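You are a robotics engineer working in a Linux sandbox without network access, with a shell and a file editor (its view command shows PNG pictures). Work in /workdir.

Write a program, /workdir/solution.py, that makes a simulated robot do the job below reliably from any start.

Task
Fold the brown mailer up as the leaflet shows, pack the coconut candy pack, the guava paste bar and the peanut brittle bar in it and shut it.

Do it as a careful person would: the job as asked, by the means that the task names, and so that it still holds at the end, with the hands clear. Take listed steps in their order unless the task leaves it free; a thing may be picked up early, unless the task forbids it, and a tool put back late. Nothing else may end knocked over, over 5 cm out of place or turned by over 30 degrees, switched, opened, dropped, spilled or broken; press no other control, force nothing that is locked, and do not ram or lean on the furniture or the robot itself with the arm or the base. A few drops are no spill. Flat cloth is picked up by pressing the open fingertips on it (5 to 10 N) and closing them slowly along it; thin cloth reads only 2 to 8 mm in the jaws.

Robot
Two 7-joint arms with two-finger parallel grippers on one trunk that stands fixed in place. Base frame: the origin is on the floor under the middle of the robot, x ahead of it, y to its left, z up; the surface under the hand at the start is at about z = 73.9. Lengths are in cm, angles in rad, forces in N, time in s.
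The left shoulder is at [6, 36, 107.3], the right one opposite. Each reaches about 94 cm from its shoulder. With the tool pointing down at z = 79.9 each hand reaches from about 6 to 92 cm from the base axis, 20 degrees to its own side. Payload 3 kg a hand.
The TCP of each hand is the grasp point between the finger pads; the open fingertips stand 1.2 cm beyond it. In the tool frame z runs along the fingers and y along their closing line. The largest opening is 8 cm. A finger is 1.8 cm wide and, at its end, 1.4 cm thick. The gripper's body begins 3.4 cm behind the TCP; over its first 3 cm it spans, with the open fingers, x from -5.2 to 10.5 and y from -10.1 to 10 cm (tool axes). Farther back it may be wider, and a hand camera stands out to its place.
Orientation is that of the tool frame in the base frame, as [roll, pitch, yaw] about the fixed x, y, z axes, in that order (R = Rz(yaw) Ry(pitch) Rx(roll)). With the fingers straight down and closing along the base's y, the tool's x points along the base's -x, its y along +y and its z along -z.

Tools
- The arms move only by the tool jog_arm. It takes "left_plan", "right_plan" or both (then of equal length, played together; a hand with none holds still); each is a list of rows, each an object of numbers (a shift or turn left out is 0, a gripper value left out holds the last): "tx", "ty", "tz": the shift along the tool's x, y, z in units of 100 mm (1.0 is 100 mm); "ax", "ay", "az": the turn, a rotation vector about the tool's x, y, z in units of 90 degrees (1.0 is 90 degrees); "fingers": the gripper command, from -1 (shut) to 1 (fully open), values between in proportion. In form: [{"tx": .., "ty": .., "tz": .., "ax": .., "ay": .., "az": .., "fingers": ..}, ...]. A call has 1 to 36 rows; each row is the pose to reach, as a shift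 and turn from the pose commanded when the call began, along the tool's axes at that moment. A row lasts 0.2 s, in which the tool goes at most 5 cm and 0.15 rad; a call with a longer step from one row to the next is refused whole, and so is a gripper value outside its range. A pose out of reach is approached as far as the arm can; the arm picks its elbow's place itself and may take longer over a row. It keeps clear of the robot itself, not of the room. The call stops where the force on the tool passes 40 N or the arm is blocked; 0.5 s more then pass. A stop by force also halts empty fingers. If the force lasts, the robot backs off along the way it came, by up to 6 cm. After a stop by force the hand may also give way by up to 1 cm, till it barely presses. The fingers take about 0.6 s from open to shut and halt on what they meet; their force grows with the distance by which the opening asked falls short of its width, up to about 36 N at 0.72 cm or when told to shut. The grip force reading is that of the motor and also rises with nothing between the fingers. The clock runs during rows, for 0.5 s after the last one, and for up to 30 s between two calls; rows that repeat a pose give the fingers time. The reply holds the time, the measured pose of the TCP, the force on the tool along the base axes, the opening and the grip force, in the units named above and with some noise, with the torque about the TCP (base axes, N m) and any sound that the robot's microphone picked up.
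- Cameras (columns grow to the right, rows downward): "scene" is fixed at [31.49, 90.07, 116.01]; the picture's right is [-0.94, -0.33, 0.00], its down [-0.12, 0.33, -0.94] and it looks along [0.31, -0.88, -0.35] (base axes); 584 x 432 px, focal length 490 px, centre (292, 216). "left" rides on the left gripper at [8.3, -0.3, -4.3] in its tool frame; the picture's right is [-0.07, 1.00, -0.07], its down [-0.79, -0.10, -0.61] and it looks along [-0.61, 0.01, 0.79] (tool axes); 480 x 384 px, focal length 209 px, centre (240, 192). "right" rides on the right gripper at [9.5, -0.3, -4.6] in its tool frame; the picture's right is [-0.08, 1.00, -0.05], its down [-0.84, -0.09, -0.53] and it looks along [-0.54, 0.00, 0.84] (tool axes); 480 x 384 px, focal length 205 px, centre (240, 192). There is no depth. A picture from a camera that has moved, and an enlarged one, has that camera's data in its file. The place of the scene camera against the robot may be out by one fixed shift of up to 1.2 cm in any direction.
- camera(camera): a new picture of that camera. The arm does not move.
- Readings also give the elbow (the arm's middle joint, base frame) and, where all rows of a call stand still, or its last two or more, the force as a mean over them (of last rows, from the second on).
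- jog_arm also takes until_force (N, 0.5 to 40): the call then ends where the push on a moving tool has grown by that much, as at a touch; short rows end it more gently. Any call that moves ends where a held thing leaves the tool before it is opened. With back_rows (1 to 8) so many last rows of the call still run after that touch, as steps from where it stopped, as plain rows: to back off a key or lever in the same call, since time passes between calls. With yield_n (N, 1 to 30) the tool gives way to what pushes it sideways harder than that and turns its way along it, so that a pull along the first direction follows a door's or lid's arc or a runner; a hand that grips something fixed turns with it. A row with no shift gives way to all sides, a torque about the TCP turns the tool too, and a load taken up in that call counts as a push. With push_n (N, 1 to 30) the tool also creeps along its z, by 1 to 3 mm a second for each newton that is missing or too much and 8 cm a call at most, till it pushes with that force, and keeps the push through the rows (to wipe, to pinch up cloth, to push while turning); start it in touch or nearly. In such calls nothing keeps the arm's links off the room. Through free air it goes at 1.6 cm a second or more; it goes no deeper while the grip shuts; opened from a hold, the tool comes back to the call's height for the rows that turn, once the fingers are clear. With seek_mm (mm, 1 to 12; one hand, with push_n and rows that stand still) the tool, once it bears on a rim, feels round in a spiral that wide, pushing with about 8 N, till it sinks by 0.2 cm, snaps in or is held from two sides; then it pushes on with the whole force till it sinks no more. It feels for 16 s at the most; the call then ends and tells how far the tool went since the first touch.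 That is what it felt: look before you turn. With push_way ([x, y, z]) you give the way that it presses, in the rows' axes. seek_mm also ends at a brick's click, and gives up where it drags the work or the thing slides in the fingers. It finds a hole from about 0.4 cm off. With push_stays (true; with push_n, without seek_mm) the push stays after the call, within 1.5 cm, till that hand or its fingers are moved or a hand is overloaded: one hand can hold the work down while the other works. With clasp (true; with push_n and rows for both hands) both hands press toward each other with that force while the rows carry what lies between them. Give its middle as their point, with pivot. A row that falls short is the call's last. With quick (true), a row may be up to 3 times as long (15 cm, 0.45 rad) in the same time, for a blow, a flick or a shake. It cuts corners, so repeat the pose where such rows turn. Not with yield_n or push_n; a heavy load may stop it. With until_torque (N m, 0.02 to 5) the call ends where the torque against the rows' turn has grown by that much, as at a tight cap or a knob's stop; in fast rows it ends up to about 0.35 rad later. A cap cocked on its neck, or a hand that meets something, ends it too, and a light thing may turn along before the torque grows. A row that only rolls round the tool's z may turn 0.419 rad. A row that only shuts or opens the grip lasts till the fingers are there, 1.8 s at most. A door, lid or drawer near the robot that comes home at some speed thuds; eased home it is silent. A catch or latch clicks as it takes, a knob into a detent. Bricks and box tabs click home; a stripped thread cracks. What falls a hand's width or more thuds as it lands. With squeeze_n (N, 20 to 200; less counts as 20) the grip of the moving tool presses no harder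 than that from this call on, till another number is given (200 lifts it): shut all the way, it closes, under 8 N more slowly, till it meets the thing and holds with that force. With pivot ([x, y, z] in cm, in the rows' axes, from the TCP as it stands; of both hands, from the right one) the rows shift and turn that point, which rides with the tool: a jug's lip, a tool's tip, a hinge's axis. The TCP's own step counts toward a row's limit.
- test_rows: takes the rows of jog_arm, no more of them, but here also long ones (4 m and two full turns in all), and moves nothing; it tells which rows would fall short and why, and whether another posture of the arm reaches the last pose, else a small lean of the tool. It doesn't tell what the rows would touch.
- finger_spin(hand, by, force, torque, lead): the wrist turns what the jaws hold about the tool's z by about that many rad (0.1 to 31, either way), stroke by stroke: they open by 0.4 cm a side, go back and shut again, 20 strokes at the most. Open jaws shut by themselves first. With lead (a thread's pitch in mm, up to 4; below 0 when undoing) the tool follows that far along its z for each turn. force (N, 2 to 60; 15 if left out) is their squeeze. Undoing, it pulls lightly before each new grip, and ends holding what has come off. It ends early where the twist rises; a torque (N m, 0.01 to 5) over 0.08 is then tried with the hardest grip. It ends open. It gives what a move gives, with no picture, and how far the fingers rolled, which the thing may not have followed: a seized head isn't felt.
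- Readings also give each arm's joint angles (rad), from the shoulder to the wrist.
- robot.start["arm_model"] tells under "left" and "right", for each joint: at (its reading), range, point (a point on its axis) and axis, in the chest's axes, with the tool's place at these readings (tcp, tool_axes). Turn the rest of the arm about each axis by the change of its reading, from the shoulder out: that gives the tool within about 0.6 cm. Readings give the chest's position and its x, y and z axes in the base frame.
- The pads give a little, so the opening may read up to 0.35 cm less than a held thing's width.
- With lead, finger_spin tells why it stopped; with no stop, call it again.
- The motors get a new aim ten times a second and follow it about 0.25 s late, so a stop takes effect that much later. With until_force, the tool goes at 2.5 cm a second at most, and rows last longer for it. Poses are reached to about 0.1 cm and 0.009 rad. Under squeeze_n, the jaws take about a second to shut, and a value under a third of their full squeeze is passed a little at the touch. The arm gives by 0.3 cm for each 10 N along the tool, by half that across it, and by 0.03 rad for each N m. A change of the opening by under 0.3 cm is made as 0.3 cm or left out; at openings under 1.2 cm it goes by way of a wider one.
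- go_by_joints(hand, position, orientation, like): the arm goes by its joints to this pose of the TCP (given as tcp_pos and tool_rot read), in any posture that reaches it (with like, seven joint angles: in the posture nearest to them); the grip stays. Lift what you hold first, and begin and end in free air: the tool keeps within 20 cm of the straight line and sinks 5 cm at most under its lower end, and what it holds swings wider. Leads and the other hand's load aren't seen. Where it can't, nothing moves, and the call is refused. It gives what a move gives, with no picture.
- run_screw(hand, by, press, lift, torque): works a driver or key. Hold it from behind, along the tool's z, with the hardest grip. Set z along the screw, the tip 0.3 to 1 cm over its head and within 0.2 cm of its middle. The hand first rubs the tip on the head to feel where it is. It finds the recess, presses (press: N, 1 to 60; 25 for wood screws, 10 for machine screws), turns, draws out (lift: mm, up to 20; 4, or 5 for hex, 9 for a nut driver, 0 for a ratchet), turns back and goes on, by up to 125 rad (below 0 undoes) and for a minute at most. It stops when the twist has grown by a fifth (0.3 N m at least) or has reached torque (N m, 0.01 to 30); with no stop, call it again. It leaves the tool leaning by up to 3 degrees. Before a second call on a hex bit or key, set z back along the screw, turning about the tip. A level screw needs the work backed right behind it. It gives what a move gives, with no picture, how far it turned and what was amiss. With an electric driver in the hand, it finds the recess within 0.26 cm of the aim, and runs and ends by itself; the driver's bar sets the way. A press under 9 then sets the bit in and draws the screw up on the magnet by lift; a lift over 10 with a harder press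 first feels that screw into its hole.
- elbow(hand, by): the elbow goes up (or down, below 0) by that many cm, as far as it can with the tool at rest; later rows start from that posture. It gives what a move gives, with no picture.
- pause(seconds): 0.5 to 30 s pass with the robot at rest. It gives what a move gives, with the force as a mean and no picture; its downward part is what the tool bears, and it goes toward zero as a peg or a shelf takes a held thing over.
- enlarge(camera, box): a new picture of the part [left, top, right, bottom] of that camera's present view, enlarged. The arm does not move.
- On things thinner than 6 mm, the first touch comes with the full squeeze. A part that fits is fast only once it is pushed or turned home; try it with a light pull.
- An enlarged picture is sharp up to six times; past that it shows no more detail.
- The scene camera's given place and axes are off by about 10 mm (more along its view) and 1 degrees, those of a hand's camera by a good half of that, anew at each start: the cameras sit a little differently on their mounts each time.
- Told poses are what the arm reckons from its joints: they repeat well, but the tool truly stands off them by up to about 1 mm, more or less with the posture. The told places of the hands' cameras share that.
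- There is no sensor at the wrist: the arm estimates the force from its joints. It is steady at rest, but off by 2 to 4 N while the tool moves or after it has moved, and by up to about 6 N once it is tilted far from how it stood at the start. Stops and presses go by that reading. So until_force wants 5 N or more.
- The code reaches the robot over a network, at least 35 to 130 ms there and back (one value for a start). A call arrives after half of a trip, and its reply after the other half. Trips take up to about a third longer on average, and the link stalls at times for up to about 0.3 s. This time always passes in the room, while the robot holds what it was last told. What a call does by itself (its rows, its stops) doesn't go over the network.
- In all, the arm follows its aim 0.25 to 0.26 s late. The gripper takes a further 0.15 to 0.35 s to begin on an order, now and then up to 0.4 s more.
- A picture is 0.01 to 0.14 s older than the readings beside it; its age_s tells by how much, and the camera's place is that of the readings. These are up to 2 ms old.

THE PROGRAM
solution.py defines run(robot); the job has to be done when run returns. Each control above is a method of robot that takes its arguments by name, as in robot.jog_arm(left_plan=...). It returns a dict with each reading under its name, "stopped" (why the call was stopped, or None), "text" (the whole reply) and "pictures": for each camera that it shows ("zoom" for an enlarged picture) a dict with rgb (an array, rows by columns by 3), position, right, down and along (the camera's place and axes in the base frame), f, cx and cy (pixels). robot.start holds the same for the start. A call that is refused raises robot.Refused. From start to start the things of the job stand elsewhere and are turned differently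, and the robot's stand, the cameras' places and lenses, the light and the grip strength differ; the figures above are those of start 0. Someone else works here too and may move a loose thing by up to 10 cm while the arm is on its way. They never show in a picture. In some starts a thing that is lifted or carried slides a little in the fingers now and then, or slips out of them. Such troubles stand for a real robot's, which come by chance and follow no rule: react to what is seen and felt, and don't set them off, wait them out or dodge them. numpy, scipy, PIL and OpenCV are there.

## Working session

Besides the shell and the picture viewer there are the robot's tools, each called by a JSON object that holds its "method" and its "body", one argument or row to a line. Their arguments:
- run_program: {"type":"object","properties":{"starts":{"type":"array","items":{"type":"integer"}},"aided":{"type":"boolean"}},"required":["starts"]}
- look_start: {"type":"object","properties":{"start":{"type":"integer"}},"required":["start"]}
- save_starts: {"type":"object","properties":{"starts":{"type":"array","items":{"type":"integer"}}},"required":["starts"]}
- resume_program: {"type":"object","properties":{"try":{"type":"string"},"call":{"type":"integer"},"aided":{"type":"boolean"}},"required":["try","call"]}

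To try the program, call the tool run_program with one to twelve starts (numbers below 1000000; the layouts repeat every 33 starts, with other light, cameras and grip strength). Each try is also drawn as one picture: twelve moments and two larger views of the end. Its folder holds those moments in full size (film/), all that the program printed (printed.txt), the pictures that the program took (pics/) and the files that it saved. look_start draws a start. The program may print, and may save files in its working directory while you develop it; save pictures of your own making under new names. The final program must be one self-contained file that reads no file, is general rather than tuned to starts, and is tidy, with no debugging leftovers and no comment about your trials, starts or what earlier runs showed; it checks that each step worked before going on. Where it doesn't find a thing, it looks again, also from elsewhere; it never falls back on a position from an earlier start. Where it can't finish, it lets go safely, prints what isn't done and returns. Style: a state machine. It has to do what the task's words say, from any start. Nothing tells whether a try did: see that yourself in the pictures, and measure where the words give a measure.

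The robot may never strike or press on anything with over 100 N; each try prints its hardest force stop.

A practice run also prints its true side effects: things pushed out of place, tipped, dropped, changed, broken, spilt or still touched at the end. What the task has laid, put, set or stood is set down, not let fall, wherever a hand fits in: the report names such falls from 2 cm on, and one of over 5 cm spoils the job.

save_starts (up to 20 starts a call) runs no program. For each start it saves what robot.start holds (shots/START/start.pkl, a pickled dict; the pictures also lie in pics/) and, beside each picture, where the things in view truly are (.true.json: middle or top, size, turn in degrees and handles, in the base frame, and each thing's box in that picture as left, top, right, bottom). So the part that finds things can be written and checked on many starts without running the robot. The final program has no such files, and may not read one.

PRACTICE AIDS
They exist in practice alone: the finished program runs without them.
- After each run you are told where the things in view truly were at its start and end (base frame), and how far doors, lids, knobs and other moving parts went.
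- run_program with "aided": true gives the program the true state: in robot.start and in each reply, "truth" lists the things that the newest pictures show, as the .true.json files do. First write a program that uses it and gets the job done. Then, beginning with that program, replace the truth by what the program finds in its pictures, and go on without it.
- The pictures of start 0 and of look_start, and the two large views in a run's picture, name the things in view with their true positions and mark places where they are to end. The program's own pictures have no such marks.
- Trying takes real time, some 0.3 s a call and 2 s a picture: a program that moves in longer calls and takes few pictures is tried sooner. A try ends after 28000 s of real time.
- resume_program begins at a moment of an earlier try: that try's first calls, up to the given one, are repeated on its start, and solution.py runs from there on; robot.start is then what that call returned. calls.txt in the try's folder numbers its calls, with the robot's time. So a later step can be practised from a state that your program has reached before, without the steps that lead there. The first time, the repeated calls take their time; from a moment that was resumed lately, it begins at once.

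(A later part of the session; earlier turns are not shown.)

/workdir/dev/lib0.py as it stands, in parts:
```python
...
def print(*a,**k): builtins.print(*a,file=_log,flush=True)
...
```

View /workdir/tmp/a.png

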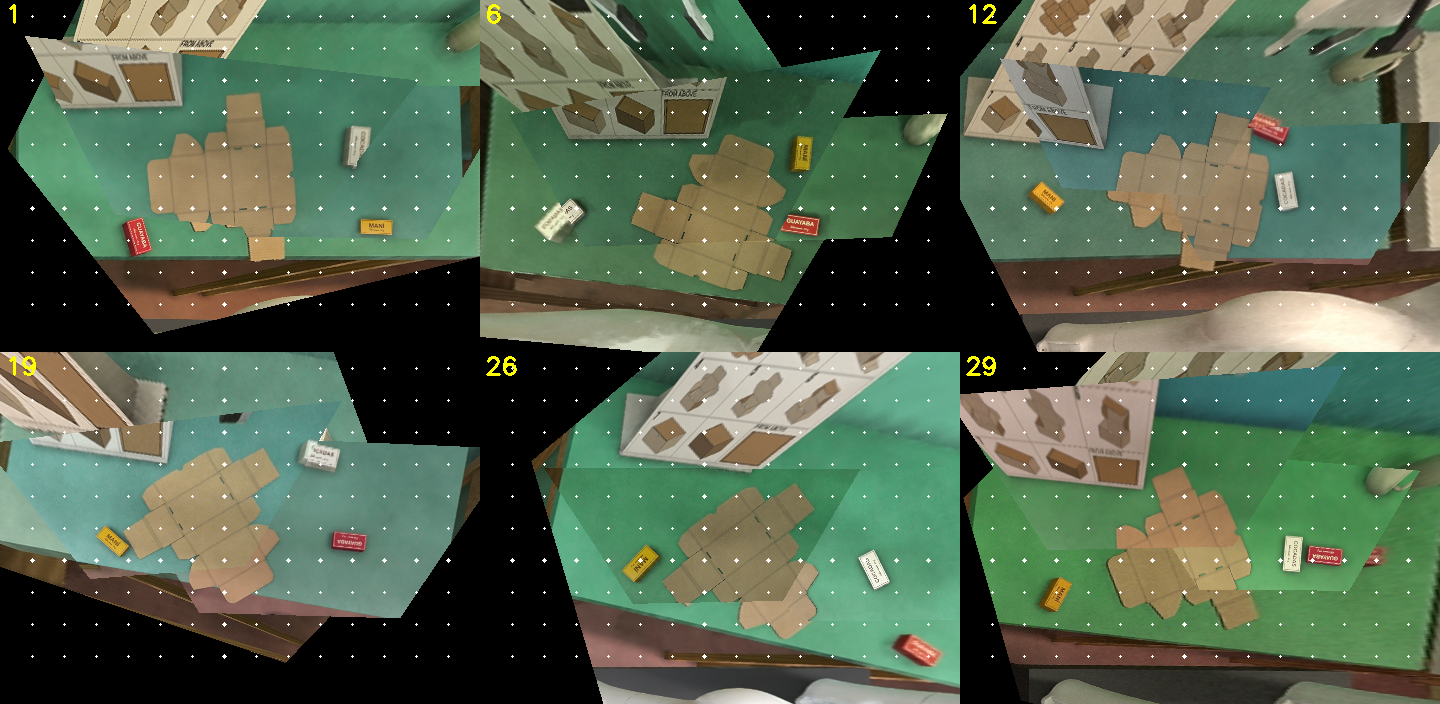

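```bash
cd /workdir; cat dev/lib0.py; cat dev/lib1.py
```

```text
import numpy as np, pickle, json, time
from scipy.spatial.transform import Rotation as Rot, Slerp
np.set_printoptions(precision=2,suppress=True,linewidth=200)
HANDS=('left','right')
def unit(v):
    v=np.asarray(v,float); return v/np.linalg.norm(v)
def pose(p,R):
    T=np.eye(4);T[:3,:3]=R;T[:3,3]=p;return T
def rot(axis,deg): return Rot.from_rotvec(unit(axis)*np.radians(deg)).as_matrix()
def frame(z,x):
    z=unit(z);x=np.asarray(x,float);x=unit(x-z*(x@z));return np.column_stack([x,np.cross(z,x),z])
def blend(A,B,s):
    r=Rot.from_matrix(A[:3,:3].T@B[:3,:3]).as_rotvec()
    return pose(A[:3,3]*(1-s)+B[:3,3]*s,A[:3,:3]@Rot.from_rotvec(r*s).as_matrix())
def gap(A,B): return np.linalg.norm(A[:3,3]-B[:3,3]),Rot.from_matrix(A[:3,:3].T@B[:3,:3]).magnitude()
def shifted(T,d):
    T=T.copy();T[:3,3]+=d;return T
def at(p,R,local=(0,0,1.2)):
    return pose(np.asarray(p,float)-R@np.asarray(local,float),R)
class Arms:
    def __init__(s,robot):
        s.robot=robot; s.last=robot.start
        if 'left_tcp_pos' not in s.last: s.last=robot.pause(seconds=0.5)
        s.cmd={h:s.meas(h) for h in HANDS}
    def meas(s,h): return pose(s.last[h+'_tcp_pos'],Rot.from_euler('xyz',s.last[h+'_tool_rot']).as_matrix())
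    def force(s,h): return np.array(s.last[h+'_ft_force'])
    def rows(s,h,path,grip=None):
        I=np.linalg.inv(s.cmd[h]);out=[]
        for i,T in enumerate(path):
            D=I@T;r=Rot.from_matrix(D[:3,:3]).as_rotvec()/(np.pi/2)
            d=dict(zip(('tx','ty','tz','ax','ay','az'),map(float,[*D[:3,3]/10,*r])))
            if grip is not None:d['fingers']=float(np.clip((np.interp(i+1,[0,len(path)],grip) if isinstance(grip,tuple) else grip)/4-1,-1,1))
            out.append(d)
        return out
    def move(s,left=None,right=None,step=3.0,turn=0.14,grip={},**kw):
        way={h:([w] if isinstance(w,np.ndarray) else list(w)) for h,w in (('left',left),('right',right)) if w is not None}
        n=max(len(w) for w in way.values())
        way={h:[s.cmd[h]]+w+[w[-1]]*(n-len(w)) for h,w in way.items()}
        path={h:[] for h in way}
        for i in range(n):
            k=max(max(int(np.ceil(d/step-1e-6)),int(np.ceil(a/turn-1e-6)),1) for d,a in (gap(w[i],w[i+1]) for w in way.values()))
            for h,w in way.items(): path[h]+=[blend(w[i],w[i+1],(j+1)/k) for j in range(k)]
        N=len(next(iter(path.values())))
        for i in range(0,N,36):
            s.last=r=s.robot.jog_arm(**{h+'_plan':s.rows(h,p[i:i+36],grip.get(h)) for h,p in path.items()},**kw)
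            extra={k:v for k,v in r.items() if k not in('text','truth','pictures','t','stopped','stops so far') and not k.startswith(('left_','right_','chest','stopped in')) and 'joints allow' not in k}
            if extra: print('   EXTRA',extra)
            for h,p in path.items(): s.cmd[h]=p[i:i+36][-1]
            far=[k for k in r if 'out of reach' in k]
            if r['stopped'] and 'left the tool' in r['stopped']:
                print('   (left the tool)');row=int(r['stopped'].split('row ')[1].split()[0])
                for h in path: s.cmd[h]=s.meas(h)
                return s.move(**{h:p[i+row-1:] for h,p in path.items()},grip={h:g[1] if isinstance(g,tuple) else g for h,g in grip.items()},**kw)
            if r['stopped'] or far or 'push_n' in kw:
                if r['stopped'] or far: 
                    print('   STOP',r['stopped'],far)
                    if 'until_force' not in kw and 'push_n' not in kw: raise RuntimeError('stopped')
                for h in path: s.cmd[h]=s.meas(h)
                return False
        return True
    def sync(s,*hs):
        for h in hs or HANDS: s.cmd[h]=s.meas(h)
    def grip(s,**g):
        return s.move(**{h:s.cmd[h] for h in g},grip=g)
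def tru(r): return {t['name'].replace('brown mailer ',''):t for t in r['truth']}
def boxframe(r):
    m=tru(r)['brown mailer']
    return pose([m['centre'][0],m['centre'][1],m['foot_top_z'][0]],rot([0,0,1],m['yaw']))
def ab(n): return ''.join(w[0] for w in n.split()).upper() if n!='lid' else 'lid'
def angles(r):
    T=tru(r);m=T.get('brown mailer',{})
    return ' '.join(f"{ab(n)}={t['now']:.0f}" for n,t in sorted(T.items()) if abs(t.get('now',0))>.6)+f" | {m.get('centre')} yaw {m.get('yaw')} tilt {m.get('tilt')}"
class Dev(Arms):
    def __init__(s,robot,B=None):
        super().__init__(robot)
        s.B=boxframe(s.last) if 'brown mailer' in tru(s.last) else pose([42.3,-4.8,73.885],rot([0,0,1],-90.8))
    def tip(s,h): return (np.linalg.inv(s.B)@s.meas(h)@[0,0,1.2,1])[:3]
    def rep(s,tag,hs=HANDS):
        print(tag,*[f"{h[0]} {s.tip(h)} F{(s.B[:3,:3].T@s.force(h)).round(1)} w{s.last[h+'_width']}" for h in hs],angles(s.last),flush=True)
    def P(s,p,R,local=(0,0,1.2)): return s.B@at(p,R,local)
    def snap(s,c=(0,3,5),r=22,cam='scene'):
        if not hasattr(s,'sc'): s.sc=(s.robot.start['pictures'].get('scene') or s.robot.camera(camera='scene')['pictures']['scene'])
        p=s.sc;d=(s.B@[*c,1])[:3]-p['position'];z=d@p['along'];u=d@p['right']/z*p['f']+p['cx'];v=d@p['down']/z*p['f']+p['cy'];k=r/z*p['f']
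        return s.robot.enlarge(camera='scene',box=[int(max(0,u-k)),int(max(0,v-k*.74)),int(min(584,u+k)),int(min(432,v+k*.74))])
DOWN=frame([0,0,-1],[0,-1,0])
import builtins
_log=open('log.txt','w')
def print(*a,**k): builtins.print(*a,file=_log,flush=True)
def press(A,h,n):
    A.move(**{h:[A.cmd[h]]*4},push_n=n,push_stays=True,push_way=list(map(float,A.cmd[h][:3,:3].T@[0,0,-1])))
def release(A,h,up=2):
    A.move(**{h:shifted(A.cmd[h],[0,0,up])});A.sync(h)
def yaw(a): return rot([0,0,1],a)@DOWN
MX=np.diag([-1.,1,1,1]);MY=np.diag([1.,-1,1,1])
X_,Y_,Z_=np.eye(3)
OTHER={'left':'right','right':'left'}
REF={'front wall':(0,-5.65),'back wall':(0,5.65),'left outer wall':(-9.82,0),'right outer wall':(9.82,0)}
FLAT={'left inner wall':(-18.02,0),'right inner wall':(18.02,0),'left wall top':(-17.33,0),'right wall top':(17.33,0),'lid':(0,13.15)}
def fitbox(r,z):
    T=tru(r);m=T['brown mailer'];a=[(0,0)];b=[m['centre'][:2]]
    for n,p in {**REF,**FLAT}.items():
        if n in T and (n in REF or abs(T[n]['pivot'][2]-m['centre'][2])<.25): a.append(p);b.append(T[n]['pivot'][:2])
    a=np.array(a,float);b=np.array(b);A0=a-a.mean(0);B0=b-b.mean(0)
    t=np.degrees(np.arctan2((A0[:,0]*B0[:,1]-A0[:,1]*B0[:,0]).sum(),(A0*B0).sum())) if len(a)>2 else m['yaw']
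    t=m['yaw']+np.clip((t-m['yaw']+180)%360-180,-.5,.5)
    R=rot(Z_,t);return pose([*(b.mean(0)-R[:2,:2]@a.mean(0)),z],R)
class D2(Dev):
    def __init__(s,robot,z=None):
        super().__init__(robot);s.seen={}
        if z and 'brown mailer' in tru(s.last): s.B=fitbox(s.last,z)
    def look(s): s.B=fitbox(s.last,s.B[2,3])
    def H(s,h,p,R,local=(0,0,1.2)):
        T=at(p,R,local);return s.B@(T if h=='right' else MX@T@MY)
    def go(s,h,path,w=None,**k): return s.move(**{h:path},grip={} if w is None else {h:w},**k)
    def up(s,h,d): s.go(h,shifted(s.cmd[h],[0,0,d]))
    def wait(s,t): s.last=s.robot.pause(seconds=t)
    def rep(s,tag,hs=HANDS):
        T=tru(s.last);m=T.get('brown mailer');o=''
        if m:
            D=np.linalg.inv(s.B)@fitbox(s.last,m['centre'][2]-.15);o=f"| {D[:3,3].round(1)} {np.degrees(np.arctan2(D[1,0],D[0,0])):.1f} t{m['tilt']}"
        ch=[]
        for n,t in sorted(T.items()):
            if 'now' in t and abs(t['now']-s.seen.get(n,0))>1.2: ch.append(f"{ab(n)}={t['now']:.0f}");s.seen[n]=t['now']
        snd=[v for k,v in s.last.items() if 'sound' in k or 'heard' in k]
        print(tag,*[f"{h[0]}{s.tip(h).round(1)}F{(s.B[:3,:3].T@s.force(h)).round().astype(int)}" for h in hs],*ch,o,*snd)
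def touch(A,h,p,R):
    A.go(h,A.H(h,[*p,1.5],R));A.go(h,[A.H(h,[*p,.5],R),A.H(h,[*p,-.25],R)],step=.4);z=A.tip(h)[2]+.01;A.up(h,1);return z
def align(A,G):
    R=yaw(90);c=np.array([14.75+.86+.15,5.8+1.33+.15])
    A.move(right=A.H('right',[*c,4],R),left=A.H('left',[*c*[1,-1],4],R),grip={'left':0,'right':0})
    zs=[touch(A,'right',c+.5,R),touch(A,'left',(c+.5)*[1,-1],R)];print('z',zs,A.B[2,3]+np.mean(zs));A.B[2,3]+=np.mean(zs)
    def both(d,z): return dict(right=A.H('right',[*c+d,z],R),left=A.H('left',[*(c+d)*[1,-1],z],R))
    A.move(**both(.5,.08),step=.5);A.move(**both(0,.08));A.rep('in')
    B0=A.B;G=pose([G[0],G[1],B0[2,3]],rot(Z_,G[2]));W=[]
    for s in np.linspace(0,1,6)[1:]: A.B=blend(B0,G,s);W.append(both(0,.08))
    A.move(**{h:[w[h] for w in W] for h in HANDS},step=1.2);A.rep('moved')
    A.move(**{h:[both(.4,.1)[h],both(.4,4)[h]] for h in HANDS});A.look()
def front(A,h,x,a,L,tilt,w,dz=.15):
    t=np.radians(a);n=dz-.15
    return A.H(h,[x,-5.65-L*np.cos(t)+n*np.sin(t),.15+L*np.sin(t)+n*np.cos(t)],rot(X_,tilt)@yaw(90),(0,w/2,1.2))
def liftfront(A):
    RL=rot(X_,-8)@rot(Y_,8)@yaw(180);X=5
    A.move(left=A.H('left',[3,4,2],RL),right=[A.H('right',[15,-10,4],yaw(90)),front(A,'right',X,0,8.1,3,8,2)],grip={'right':8})
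    A.go('left',[A.H('left',[3,4,.9],RL),A.H('left',[3,4,-.1],RL)],step=.35);A.rep('press')
    F=lambda a,L,t,dz=.09:front(A,'right',X,a,L,t,8,dz)
    A.go('right',[F(0,8.1,3),F(0,7.1,3)],step=.7);A.rep('pre')
    A.go('right',[F(a,7.05,3-.35*a) for a in (4,8,12,17,22,28)]);A.rep('up');A.wait(2)
    A.go('right',[F(28,8.3,0),F(14,8.3,3),F(0,8.1,3,.12)],step=1.5);A.rep('off')
    A.go('right',[F(0,7.3,3,.12),F(10,7.2,5),F(20,7.0,12),F(30,6.6,22),F(42,6,32),F(55,5.2,35)]);A.rep('under')
    A.go('right',front(A,'right',X,55,5.2,35,0));A.go('right',[A.cmd['right']],0);A.rep('pinch');print(A.last['right_width'])
def flip(A):
    X=5;RL=rot(Y_,10)@yaw(180)
    A.go('left',[shifted(A.cmd['left'],[0,0,2]),A.H('left',[6,21,2],RL)])
    A.go('right',[front(A,'right',X,a,5.2,90-a,0) for a in (67,78,90)]);A.rep('90')
    A.go('left',[A.H('left',[6,21,.9],RL),A.H('left',[6,21,0],RL)],step=.35);A.rep('press')
    def Q(a,c=0): t=np.radians(a);r=11.3-c;return A.H('right',[X,5.65-r*np.cos(t),5.35+r*np.sin(t)],yaw(90))
    A.go('right',[Q(a,.05) for a in range(10,71,10)]);A.rep('70');A.snap((0,8,10),28)
    A.go('right',[Q(80,.25),Q(88,.45)]);A.rep('88')
    A.go('left',[shifted(A.cmd['left'],[0,0,4]),A.H('left',[22,12,22],yaw(150))]);A.rep('free')
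    A.go('right',[Q(100,.4),Q(110,.25),Q(120,.1),Q(130)]);A.rep('130')
    A.go('right',[Q(140),Q(150),Q(162)]);A.rep('162');A.snap((0,8,10),28);A.wait(6)
    A.go('right',[Q(a) for a in range(150,89,-15)]);A.rep('90')
    A.go('right',[Q(a) for a in range(75,-1,-15)]);A.rep('0');A.snap((0,8,10),28)
```

```bash
cd /workdir; python3 - <<'E'
import ast
src=open('dev/lib2.py').read()
t=ast.parse(src)
last={}
for n in t.body:
    if isinstance(n,(ast.FunctionDef,ast.ClassDef)): last[n.name]=n
    else: last['_%d'%n.lineno]=n
L=src.splitlines()
out=[]
for k,n in sorted(last.items(),key=lambda kv:kv[1].lineno):
    out.append('\n'.join(L[n.lineno-1:n.end_lineno]))
open('dev/lib2_last.py','w').write('\n\n'.join(out))
print([ (k,n.end_lineno-n.lineno+1) for k,n in last.items()])
E
wc dev/lib2_last.py; cat dev/mk.sh dev/last.sh dev/tail.py; ls dev
```

```text
[('tq', 1), ('scoop', 9), ('flip', 12), ('fear', 3), ('frontear', 3), ('backear', 17), ('about', 2), ('side', 11), ('roll', 10), ('park', 5), ('nudge', 5), ('U_', 1), ('precrease', 8), ('side2', 6), ('wt', 3), ('_84', 1), ('_85', 1), ('survey', 5), ('toplane', 3), ('edge', 14), ('overbend', 12), ('hold_side', 4), ('overback', 9), ('overfront', 9), ('letgo', 2), ('repinch', 9), ('handover', 4), ('LID', 1), ('TUCK', 1), ('HF', 2), ('seat', 6), ('lidback', 9), ('palm', 5), ('HOLD', 1), ('retilt', 2), ('pack', 12), ('wing', 21), ('shut', 18), ('clamp', 3), ('tuckin', 11)]
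  299   636 17281 dev/lib2_last.py
#!/bin/bash
cd /workdir; cat dev/lib0.py dev/lib1.py dev/lib2.py dev/$1.py dev/tail.py > solution.py
#!/bin/bash
# usage: last.sh [cols] [scale]
d=$(ls -d /workdir/runs/*/ | sort -V | tail -1); echo $d; cat $d/log.txt
ls $d/pics/*_zoom.png >/dev/null 2>&1 && python3 /workdir/dev/mont.py /workdir/tmp/a.png ${1:-3} ${2:-0.8} $d/pics/*_zoom.png
date
_run=run
def run(robot):
    try: _run(robot)
    except Exception:
        import traceback;print(''.join(traceback.format_exc().splitlines(True)[-9:])[:900])
blankposes.pkl
e1.py
e10.py
e11.py
e12.py
e13.py
e14.py
e15.py
e16.py
e17.py
e18.py
e19.py
e2.py
e20.py
e21.py
e22.py
e23.py
e24.py
e25.py
e26.py
e27.py
e28.py
e3.py
e4.py
e5.py
e6.py
e7.py
e8.py
e9.py
geo.py
handview.py
kin.py
last.sh
lib0.py
lib1.py
lib2.py
lib2_last.py
mk.sh
mont.py
rect.py
t1.py
tail.py
topview.py
tru.py
```

```bash
cd /workdir; python3 - <<'E'
import ast
src=open('dev/lib2_last.py').read()
t=ast.parse(src);L=src.splitlines()
skip={'nudge','precrease','side2','overbend','overfront','seat'}
for n in t.body:
    if getattr(n,'name','') in skip: continue
    print('\n'.join(L[n.lineno-1:n.end_lineno]))
E
```

```text
def tq(A,h): return f"w{A.last[h+'_width']} T{(A.B[:3,:3].T@A.last[h+'_torque']).round(2)}"
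def scoop(A):
    X=7.5;RH=rot(Y_,15)@yaw(90);W=5.4
    def E(a,t,d=2.4,off=0):
        r=np.radians(a);return A.H('left',[X,-5.65-7.45*np.cos(r)-off,7.45*np.sin(r)],rot(X_,t)@yaw(90),(0,W/2,1.2-d))
    e=(.86,0,1.2)
    A.move(right=A.H('right',[7,1,2],RH,e),left=[A.H('left',[15,-10,4],yaw(90)),shifted(E(0,30,off=1.6),[0,0,4])],grip={'left':W,'right':6})
    A.go('right',[A.H('right',[7,1,.9],RH,e),A.H('right',[7,1,-.3],RH,e)],step=.35);A.look();A.rep('press',['right'])
    A.go('left',[E(0,30,off=1.6),E(0,30),E(12,33),E(24,35),front(A,'left',X,55,4.6,35,0)],step=1);A.rep('in')
    A.go('left',[A.cmd['left']]*8,(W,1.3));A.go('left',[A.cmd['left']],0);A.rep('pinch');print(tq(A,'left'))
def flip(A,hold=10):
    X=7.5;L=4.6;RH=rot(X_,-22)@yaw(180);e=(.86,0,1.2);HP=[5,21]
    A.go('right',[shifted(A.cmd['right'],[0,0,3]),A.H('right',[10,14,4],yaw(135)),A.H('right',[*HP,2],RH,e)],4)
    A.go('left',[front(A,'left',X,a,L,90-a,0) for a in (67,78,90)]);A.rep('90');print(tq(A,'left'))
    A.go('left',shifted(A.cmd['left'],[0,0,-.4]));L=A.tip('left')[2]-.15;A.rep('down',['left'])
    A.go('right',[A.H('right',[*HP,.9],RH,e),A.H('right',[*HP,-.5],RH,e)],step=.35);A.rep('press',['right'])
    def Q(a,c=-.1): t=np.radians(a);r=11.3-c;return A.H('left',[X,5.65-r*np.cos(t),L+.15+r*np.sin(t)],yaw(90))
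    A.go('left',[Q(b) for b in range(10,131,10)]+[Q(137),Q(143),Q(148)]);A.rep('141');print(tq(A,'left'))
    A.wait(hold)
    A.go('left',[Q(a) for a in range(125,79,-15)]);A.rep('80')
    A.go('right',[shifted(A.cmd['right'],[0,0,4]),A.H('right',[24,22,18],yaw(150)),A.H('right',[30,5,20],yaw(90))]);A.rep('free')
    A.go('left',[Q(a) for a in range(70,1,-12)]+[Q(0,0)]);A.rep('0');A.snap((0,8,10),28)
def frontear(A,h,amax=150,hold=5):
    A.go(h,[fear(A,h,0,z=12,off=1.2),fear(A,h,0,off=1.2)]+[fear(A,h,a) for a in range(0,amax+1,15)],0);A.rep('fe',[])
    A.wait(hold);A.go(h,[fear(A,h,a) for a in range(amax-15,59,-15)]+[fear(A,h,60,z=12)]);A.rep('rest',[])
def about(A,T,p,axis,deg):
    R=rot(axis,deg);return A.B@pose(np.array(p)-R@p,R)@np.linalg.inv(A.B)@T
def park(A,h,c,ang,to,ang2):
    z=A.B[2,3]
    W=lambda p,a,dz:at([*p,z+dz],rot(Z_,a)@frame([0,0,-1],[-1,0,0]))
    A.go(h,[shifted(A.cmd[h],[0,-6 if h=='right' else 6,4]),W(c,ang,8),W(c,ang,.4)],7.5);A.go(h,[A.cmd[h]],0);print('w',A.last[h+'_width'])
    A.go(h,[W(c,ang,4),W(to,ang2,4),W(to,ang2,.45)]);A.go(h,[A.cmd[h]],7.5);A.go(h,W(to,ang2,10))
def U_(A,h,x,z): return A.H(h,[x,-3.6,z],rot(Y_,45)@yaw(-90),(.86,0,1.2))
def wt(A,h):
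    T=tru(A.last);I=np.linalg.inv(fitbox(A.last,A.B[2,3]))
    print([(ab(n),T[n]['now'],(I@[*T[n]['pivot'],1])[:3].round(2).tolist()) for n in (h+' outer wall',h+' wall top',h+' inner wall') if n in T])
import cv2
WD=frame([0,0,-1],[-1,0,0])
def survey(A):
    R=rot(Y_,20)@WD
    A.move(left=pose([48,22,112],R),right=pose([48,-28,112],R),step=4.5)
    P=[A.robot.camera(camera=h)['pictures'][h] for h in HANDS]
    pickle.dump((P,A.last.get('truth'),A.robot.start.get('truth')),open('survey.pkl','wb'));return P
def toplane(p,uv,z):
    d=p['along']+np.outer((uv[:,0]+.5-p['cx'])/p['f'],p['right'])+np.outer((uv[:,1]+.5-p['cy'])/p['f'],p['down'])
    return p['position']+d*((z-p['position'][2])/d[:,2])[:,None]
def edge(P,z):
    pts=[]
    for p in P:
        im=cv2.GaussianBlur(p['rgb'],(0,0),1).astype('f');g=((im[...,1]-im[...,0])/(im[...,1]+im[...,0]+10)>.1)
        for u in range(0,480,3):
            c=np.convolve(g[:,u],np.ones(8),'valid')==8
            if c.any() and c.argmax()>2: pts.append(toplane(p,np.array([[u,c.argmax()-.5]]),z)[0,:2])
    pts=np.array(pts);best=None
    for s in np.arange(-.4,.4,.005):
        r=pts[:,0]-s*pts[:,1]
        for x in np.arange(20,45,.2):
            n=(abs(r-x)<.3).sum()
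            if best is None or n>best[0]:best=(n,s,x)
    n,s,x=best;k=abs(pts[:,0]-s*pts[:,1]-x)<.4;s,x=np.polyfit(pts[k,1],pts[k,0],1);print('edge',n,len(pts),s,x);return s,x
def hold_side(A,h):
    RH=rot(Y_,15)@yaw(90);e=(.86,0,1.2);P=[22,0]
    A.go(h,[A.H(h,[*P,12],RH,e),A.H(h,[*P,2],RH,e)],6)
    A.go(h,[A.H(h,[*P,.9],RH,e),A.H(h,[*P,-.3],RH,e)],step=.2);A.rep('press',[h])
def overback(A,h,amax=163):
    def W(a,r=6.7,off=0):
        t=np.radians(a);n=.15+off
        return A.H(h,[2,5.65+r*np.cos(t)+n*np.sin(t),.15+r*np.sin(t)-n*np.cos(t)],rot(X_,-np.interp(a,[125,145],[12,0]))@yaw(180),(-.86,0,1.2))
    A.go(h,[A.H(h,[24,22,24],yaw(150)),W(50,26),W(58,23)],0)
    A.go(h,[W(a,r) for a,r in ((75,22.5),(90,22.5),(105,22),(118,20),(126,15),(128,11),(128,8),(130,6.7))],step=3);A.rep('131',[h])
    for a in range(139,amax+1,6): A.go(h,W(a),step=.1 if a>140 else .3);A.rep(str(a),[h])
    A.wait(5);A.rep('w',[h])
    A.go(h,[W(a) for a in (150,135)]+[W(a,r) for a,r in ((128,8),(128,11),(126,15),(118,20),(105,22),(85,23),(85,29))],step=3);A.rep('rest',[])
def letgo(A,h):
    A.go(h,[front(A,h,7.5,a,4.9,90-a,0) for a in (78,67,55)]);A.go(h,[A.cmd[h]],4);A.go(h,[front(A,h,7.5,55,10,35,0),A.H(h,[20,-8,18],yaw(90))]);A.rep('free',[])
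def repinch(A,h):
    X=7.5;W=5.4
    def E(a,t,d=2.4,off=0):
        r=np.radians(a);return A.H(h,[X,-5.65-7.45*np.cos(r)-off,7.45*np.sin(r)],rot(X_,t)@yaw(90),(0,W/2,1.2-d))
    A.go(h,[A.H(h,[20,5,30],yaw(130)),A.H(h,[16,-14,18],yaw(90)),shifted(E(30,35,off=1),[0,0,5]),E(30,35,off=1)],W)
    A.go(h,[front(A,h,X,55,4.6,35,0)],step=1);A.rep('in',[h])
    A.go(h,[A.cmd[h]]*8,(W,1.3));A.go(h,[A.cmd[h]],0);A.rep('pinch '+tq(A,h),[h])
    o=OTHER[h];A.go(o,[shifted(A.cmd[o],[0,0,3]),A.H(o,[24,-5,14],yaw(60))],4)
    A.go(h,[front(A,h,X,a,4.6,90-a,0) for a in (67,78,90)]);A.go(h,shifted(A.cmd[h],[0,0,-.4]));A.rep('down',[h])
def fear(A,h,a,r=3.3,z=5.1,off=0,psi=-25):
    t=np.radians(a);d=np.array([np.cos(t),np.sin(t)]);n=np.array([d[1],-d[0]]);q=np.radians(a-psi)
    return A.H(h,[*([9.49,-5.65]+r*d+(.15+.86*abs(np.cos(q))+1.33*abs(np.sin(q))+off)*n),z],yaw(psi))
def backear(A,h,hold=5,wc=2.2):
    R=rot(X_,15)@rot(Y_,75)@yaw(-90);W=4.6
    S=lambda x,y,z,ly=0:A.H(h,[x,y,z],R,(0,ly,1.2))
    sg=np.sign((R@[0,1,0])[1])
    def E(a,r,z):
        t=np.radians(a);p=np.array([9.49,5.65])+r*np.array([np.cos(t),-np.sin(t)])+.15*np.array([np.sin(t),np.cos(t)])
        return S(p[0]+.2,p[1],z,-sg*(W/2+(1.4 if a<=90 else 0)))
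    A.go(h,[A.H(h,[24,0,14],yaw(-25)),A.H(h,[24,5,10],rot(Y_,35)@yaw(-60)),S(20,14.5,7),S(16,14.5,5),S(12.6,14.5,5)],W)
    A.go(h,[E(0,3.8,4),E(25,4.4,4),E(45,4.6,4.2)],step=1.5);A.rep('45',[h])
    for p in ((60,4.5,4.6),(75,4.3,5.0),(90,4.1,5.2),(105,2.6,5.4),(120,2.6,5.4),(135,2.7,5.3)): A.go(h,E(*p),step=.8);A.rep(str(p[0]),[h])
    ya=6.15
    A.go(h,S(6.7,ya,5.6,sg*W/2));A.rep('in',[h])
    for w in (3.4,wc): A.go(h,[S(6.7,ya,5.6,sg*w/2)],w,step=.2);A.rep('sq '+tq(A,h),[h])
    A.wait(hold)
    for w in (3.4,): A.go(h,[S(6.7,ya,5.6,sg*w/2)],w,step=.2);A.rep('op '+tq(A,h),[h])
    A.go(h,[S(9,ya,5.6,sg*w/2)],step=.8);A.rep('out',[])
    A.go(h,[S(16,ya,5.6,sg*w/2),S(22,2,8)],step=1.5);A.rep('rest',[])
def side(A,h,rigid=False):
    o=OTHER[h];T0=A.cmd[o]
    S=lambda x,z,t,w=0:A.H(h,[x,-1,z],rot(Y_,t)@yaw(0),(0,w/2+1.33,1.2))
    U=lambda x,z:A.H(h,[x,-3.6,z],rot(Y_,45)@yaw(-90),(.86,0,1.2))
    K=lambda a:about(A,shifted(T0,[0,0,.2]),[0,5.8,0],X_,-a)
    A.go(h,[U(27,9),U(27,2.7)],0)
    A.go(o,[K(a) for a in (5,12,19,26)],step=1);A.rep('lifted',[])
    A.go(h,[U(23.5,2.7)],step=1)
    A.move(**{o:[K(a) for a in (19,12,5,2)],h:[U(23.3,3.2),U(23.1,3.7),U(22.9,4.2),U(22.8,4.5)]},step=1);A.go(o,T0,step=.15);A.rep('down',[o])
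    A.go(h,[U(21,7.5),U(18.8,9.8)],step=1);A.rep('up',[h])
    A.go(h,[S(*p) for p in ((18,10,50),(14,10.4,50),(9.8,10.6,45),(7.2,10.2,25),(5.2,8.8,5))],step=1);A.rep('s',[h])
def roll(A,h):
    G=lambda xo,w,z,t=0:A.H(h,[xo,-1,z],rot(Y_,t)@yaw(0),(0,-w/2,1.2))
    for w in (2,4,5.6): A.go(h,G(5.6+w,w,8.6),w)
    A.go(h,[G(10.8,5.6,7),G(10.3,5.6,5),G(10.3,5.6,3.8)],step=.8);A.rep('down',[h])
    for w in (4,2.8,2,1.4):
        A.go(h,G(10.0,max(w,1.9),3.8,-3),w);A.rep(f'w{w} '+tq(A,h),[h])
    A.go(h,[A.cmd[h]],0)
    for t in (3,8,12,6,0):
        A.go(h,G(9.97,A.last[h+'_width'],3.8,t),turn=.03);A.rep(f't{t} '+tq(A,h),[h])
    A.go(h,[A.cmd[h]],4);A.up(h,6);A.rep('open',[])
def LID(l): return pose([0,5.65,7.65],rot(X_,l))
def TUCK(l,t): return LID(l)@pose([0,0,10.97],rot(X_,t))
def HF(A,h,F,p,R,local=(0,0,1.2)):
    T=F@at(p,R,local);return A.B@(T if h=='right' else MX@T@MY)
def lidback(A,h):
    K=lambda l,t,r=5:HF(A,h,TUCK(l,t),[4,0,r],yaw(90))
    A.go(h,[A.H(h,[14,-6,20],yaw(30)),A.H(h,[14,-6,28],yaw(70)),K(0,0,10),K(0,0)],8);A.rep('at',[h])
    A.go(h,[A.cmd[h]]*6,(8,1.3));A.go(h,[A.cmd[h]],0);A.rep('pinch '+tq(A,h))
    for a in (.25,.5,.75,1):
        A.go(h,[K(-88*b,108*b) for b in (a-.125,a)],step=2);A.rep(f'{a} '+tq(A,h))
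    A.wait(4);A.snap((0,5,8),20)
    A.go(h,[K(-88*b,108*b) for b in (.85,.7,.56)],step=2);A.rep('back')
    A.go(h,[A.cmd[h]],5);A.go(h,K(-49,60,11));A.rep('rest',[])
def HOLD(A,h,z=4.9): return A.H(h,[7.6,-5.65,z],rot(Y_,15)@yaw(90))
def retilt(A,h):
    A.go(h,[A.cmd[h]],1.6);A.go(h,HOLD(A,h,5.1));A.go(h,[A.cmd[h]],0);A.go(h,HOLD(A,h),step=.1);A.rep('retilt',[h])
def handover(A,h):
    o=OTHER[h];R=rot(Y_,15)@yaw(90);P=lambda h,d:A.H(h,[7.6,-5.65,5.1],R,(0,0,1.2+d))
    A.go(h,[A.H(h,[18,-8,15],yaw(60)),P(h,5),P(h,0)],3);A.go(h,[A.cmd[h]]*3,(3,1.3));A.go(h,[A.cmd[h]],0);A.rep('pinch '+tq(A,h))
    A.go(o,[A.cmd[o]],3);A.go(o,[P(o,5),A.H(o,[20,-8,15],yaw(60))]);A.go(h,shifted(A.cmd[h],[0,0,-.2]),step=.1);A.rep('held',[h])
def palm(A,h):
    G=lambda z:A.H(h,[9.5,-1,z],yaw(0))
    A.go(h,[A.H(h,[14,-4,14],yaw(60)),G(10),G(3.8)],3)
    for z in (2.8,2.6,2.4,2.2): A.go(h,G(z),step=.15);A.rep(f'palm{z}',[h])
    A.up(h,7);A.rep('off',[]);wt(A,h)
def wing(A,h,lam=-50,wc=1.3,hold=5):
    W=5;F=LID(lam)
    P=lambda a,r=4.6:HF(A,h,F@pose([8.7,0,0],rot(Z_,-a)),[r,0,6.2],rot(Y_,55)@yaw(90))
    R=rot(Y_,68)@yaw(90)
    def S(x,y,ly=0): return HF(A,h,F,[x,y,6.4],R,(0,ly*np.sign(R[1,1]),1.2))
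    def E(a,r):
        t=np.radians(a);p=np.array([8.7,0])+r*np.array([np.cos(t),-np.sin(t)])+.15*np.array([np.sin(t),np.cos(t)])
        return S(p[0]+.3,p[1],-(W/2+(1.4 if a<=90 else 0)))
    J=lambda:print(np.array(A.last[h+'_joint angles']))
    A.go(h,[A.H(h,[22,-1,16],yaw(60)),P(0,10),P(0)],W);A.rep('at',[h]);J()
    A.go(h,[A.cmd[h]]*4,(W,1.3));A.go(h,[A.cmd[h]],0);A.rep('pinch '+tq(A,h),[h])
    A.go(h,[P(a) for a in range(15,106,15)]);A.rep('105');A.wait(3);J()
    A.go(h,[P(a) for a in (90,75,60)]);A.go(h,[A.cmd[h]],W);A.go(h,[P(60,8.5),E(50,11),E(35,9),E(35,5.5)]);A.rep('pre',[h]);J()
    for p in ((50,5.5),(70,5.4),(90,5.1),(105,3.5),(120,3.4),(135,3.5)): A.go(h,E(*p),step=1.2);A.rep(str(p[0]),[])
    ya=.4;X=5.6
    A.go(h,S(X,ya,W/2));A.rep('in',[h])
    for w in (3.6,2.4,wc): A.go(h,[S(X,ya,w/2)],w,step=.2);A.rep('sq '+tq(A,h),[h])
    A.wait(hold)
    for w in (3.4,): A.go(h,[S(X,ya,w/2)],w,step=.2);A.rep('op '+tq(A,h),[h])
    A.go(h,[S(9,ya,w/2)],step=.8);A.rep('out',[])
    A.go(h,[S(16,ya,w/2),A.H(h,[22,-3,16],yaw(60))],step=2.5);A.rep('rest',[])
def pack(A,h,name,c,ang,k):
    z=A.B[2,3];sg=1 if h=='left' else -1;soft='coco' in name
    if np.sin(np.radians(ang))*sg<0: ang+=180
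    t=(15,4,0)[k];x=(2.5,1.5,1.5)[k];F=pose([*c,z],rot(Z_,ang));W=lambda dz:F@at([x,0,dz],rot(Y_,t)@yaw(90))
    P=lambda z:A.H(h,[x+.8,.05,z],yaw(90))
    A.go(h,[A.H(h,[20,-3,16],yaw(90)),W(8),W(.5)],7.8)
    if soft: A.go(h,[A.cmd[h]]*4,(6,3.1))
    else: A.go(h,[A.cmd[h]],0,squeeze_n=20)
    w=A.last[h+'_width']
    A.go(h,[W(8),A.H(h,[20,-3,16],yaw(90)),A.H(h,[10,-2,14],yaw(90)),P(13)]);A.rep('over',[h])
    for z in (8,5,(3.4,3.4,4.3)[k]): A.go(h,P(z),step=.5);A.rep('down')
    A.go(h,[A.cmd[h]],5.7 if soft else w+1.0,squeeze_n=200);A.rep('open');A.go(h,P(12),step=1);A.rep('out',[]);print(tru(A.last).get(name))
def clamp(A,o):
    R=rot(Y_,15)@yaw(90);A.go(o,[A.cmd[o]],3);C=lambda z:A.H(o,[9.95,0,z],rot(Y_,42)@yaw(90))
    A.go(o,[A.H(o,[7.6,-5.65,5.1],R,(0,0,6.2)),A.H(o,[14,-5.65,11],rot(Y_,35)@yaw(90)),A.H(o,[14,0,10],rot(Y_,42)@yaw(90)),C(8.6)]);A.go(o,C(7.35),6,step=.2);A.rep('clamp',[o])
def shut(A,h):
    o=OTHER[h]
    def PA(l,tilt,off=0,s=9):
        R=rot(X_,tilt)@yaw(0)
        if l<tilt: return A.H(h,(LID(l)@[0,.15+off,11.1,1])[:3],R,(.86,0,-.8))
        return A.H(h,(LID(l)@[0,.15+off,s,1])[:3],R,(.86,0,1.2))
    def E(l,t,tilt,r=4.7,off=0): return A.H(h,(TUCK(l,t)@[0,.15+off,r,1])[:3],rot(X_,tilt)@yaw(0),(-.86,0,1.2))
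    A.go(h,[A.H(h,[22,8,22],yaw(20)),A.H(h,[18,19,20],rot(X_,-15)@yaw(0)),A.H(h,[0,19,20],rot(X_,-20)@yaw(0)),shifted(PA(-50,-20),A.B[:3,1]*2.5)],5);A.rep('behind',[h])
    for l,t in ((-35,-20),(-20.1,-20),(-5,-15),(15,-10),(35,-5),(55,0),(70,0),(79,0)): A.go(h,PA(l,t),step=1.2);A.rep(str(l))
    A.wait(4);A.go(h,[PA(60,0),PA(30,0),E(35,55,0,5,2)]);A.rep('rest',[])
    K=lambda y,z:A.H(o,[0,y,z],rot(X_,-20)@yaw(180),(-.86,0,1.2))
    A.go(o,[A.H(o,[14,0,11],rot(Y_,42)@yaw(90)),A.H(o,[18,10,12],rot(Y_,10)@yaw(135)),K(12,10),K(7,6.3)],7);A.go(o,K(5.8,6.3),step=.3)
    for l,t in ((42,62),(42,80),(42,97),(43,107),(45,112),(50,112.5),(54,112.5),(58,112)): A.go(h,E(l,t,np.interp(l+t,[110,155],[0,30])),step=.6);A.rep(f'{l},{t}')
    A.snap((0,0,8),16)
    A.go(h,[E(58,100,30),E(58,90,30,4.6,3)]);A.rep('out');robot=A.robot;robot.camera(camera=h)
    A.go(h,[A.H(h,[0,-9,19],yaw(0)),PA(30,0)])
    for l in (70,80,88,91): A.go(h,PA(l,10),step=.4);A.rep(f'l{l}',[h])
    A.wait(6);A.up(h,10);A.rep('end',[]);A.go(o,[K(10,7),K(12,20)]);A.wait(20);A.rep('end',[]);A.snap((0,0,8),16)
def tuckin(A,h,r=4.3):
    def V(l,t,up=0):
        a=(LID(l)@[1,.15,10.97-r,1])[:3];b=(TUCK(l,t)@[1,.15,r,1])[:3];d=a-b
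        return A.H(h,(a+b)/2,rot(X_,np.degrees(np.arctan2(d[2],d[1])))@yaw(90),(0,0,1.2+up)),np.linalg.norm(d)
    A.go(h,[A.H(h,[4,-5,24],yaw(45)),V(43,62,4)[0],V(44,62)[0]],7.9);A.rep('V',[h])
    for l,t in ((44,75),(44,88),(44,100),(45,108),(46,113),(52,113),(57,113),(61,113)):
        T,w=V(l,t);A.go(h,T,w,step=.3);A.rep(f'{l},{t} w{w:.2f} {A.last[h+"_width"]} {A.last[h+"_grip_force"]}')
    A.snap((0,0,8),16)
    Q=lambda l,tilt,w:A.H(h,(LID(l)@[1,.15,10.97-r,1])[:3],rot(X_,tilt)@yaw(90),(0,-w/2,1.2))
    for l,tilt,w in ((63,22,5.8),(68,15,6.6),(78,10,6.6),(86,8,6.6),(91,8,6.6)): A.go(h,Q(l,tilt,w),w,step=.3);A.rep(f'l{l}',[h])
    A.wait(6);A.up(h,10);A.rep('end',[]);A.wait(20);A.rep('end',[]);A.snap((0,0,8),16)
```

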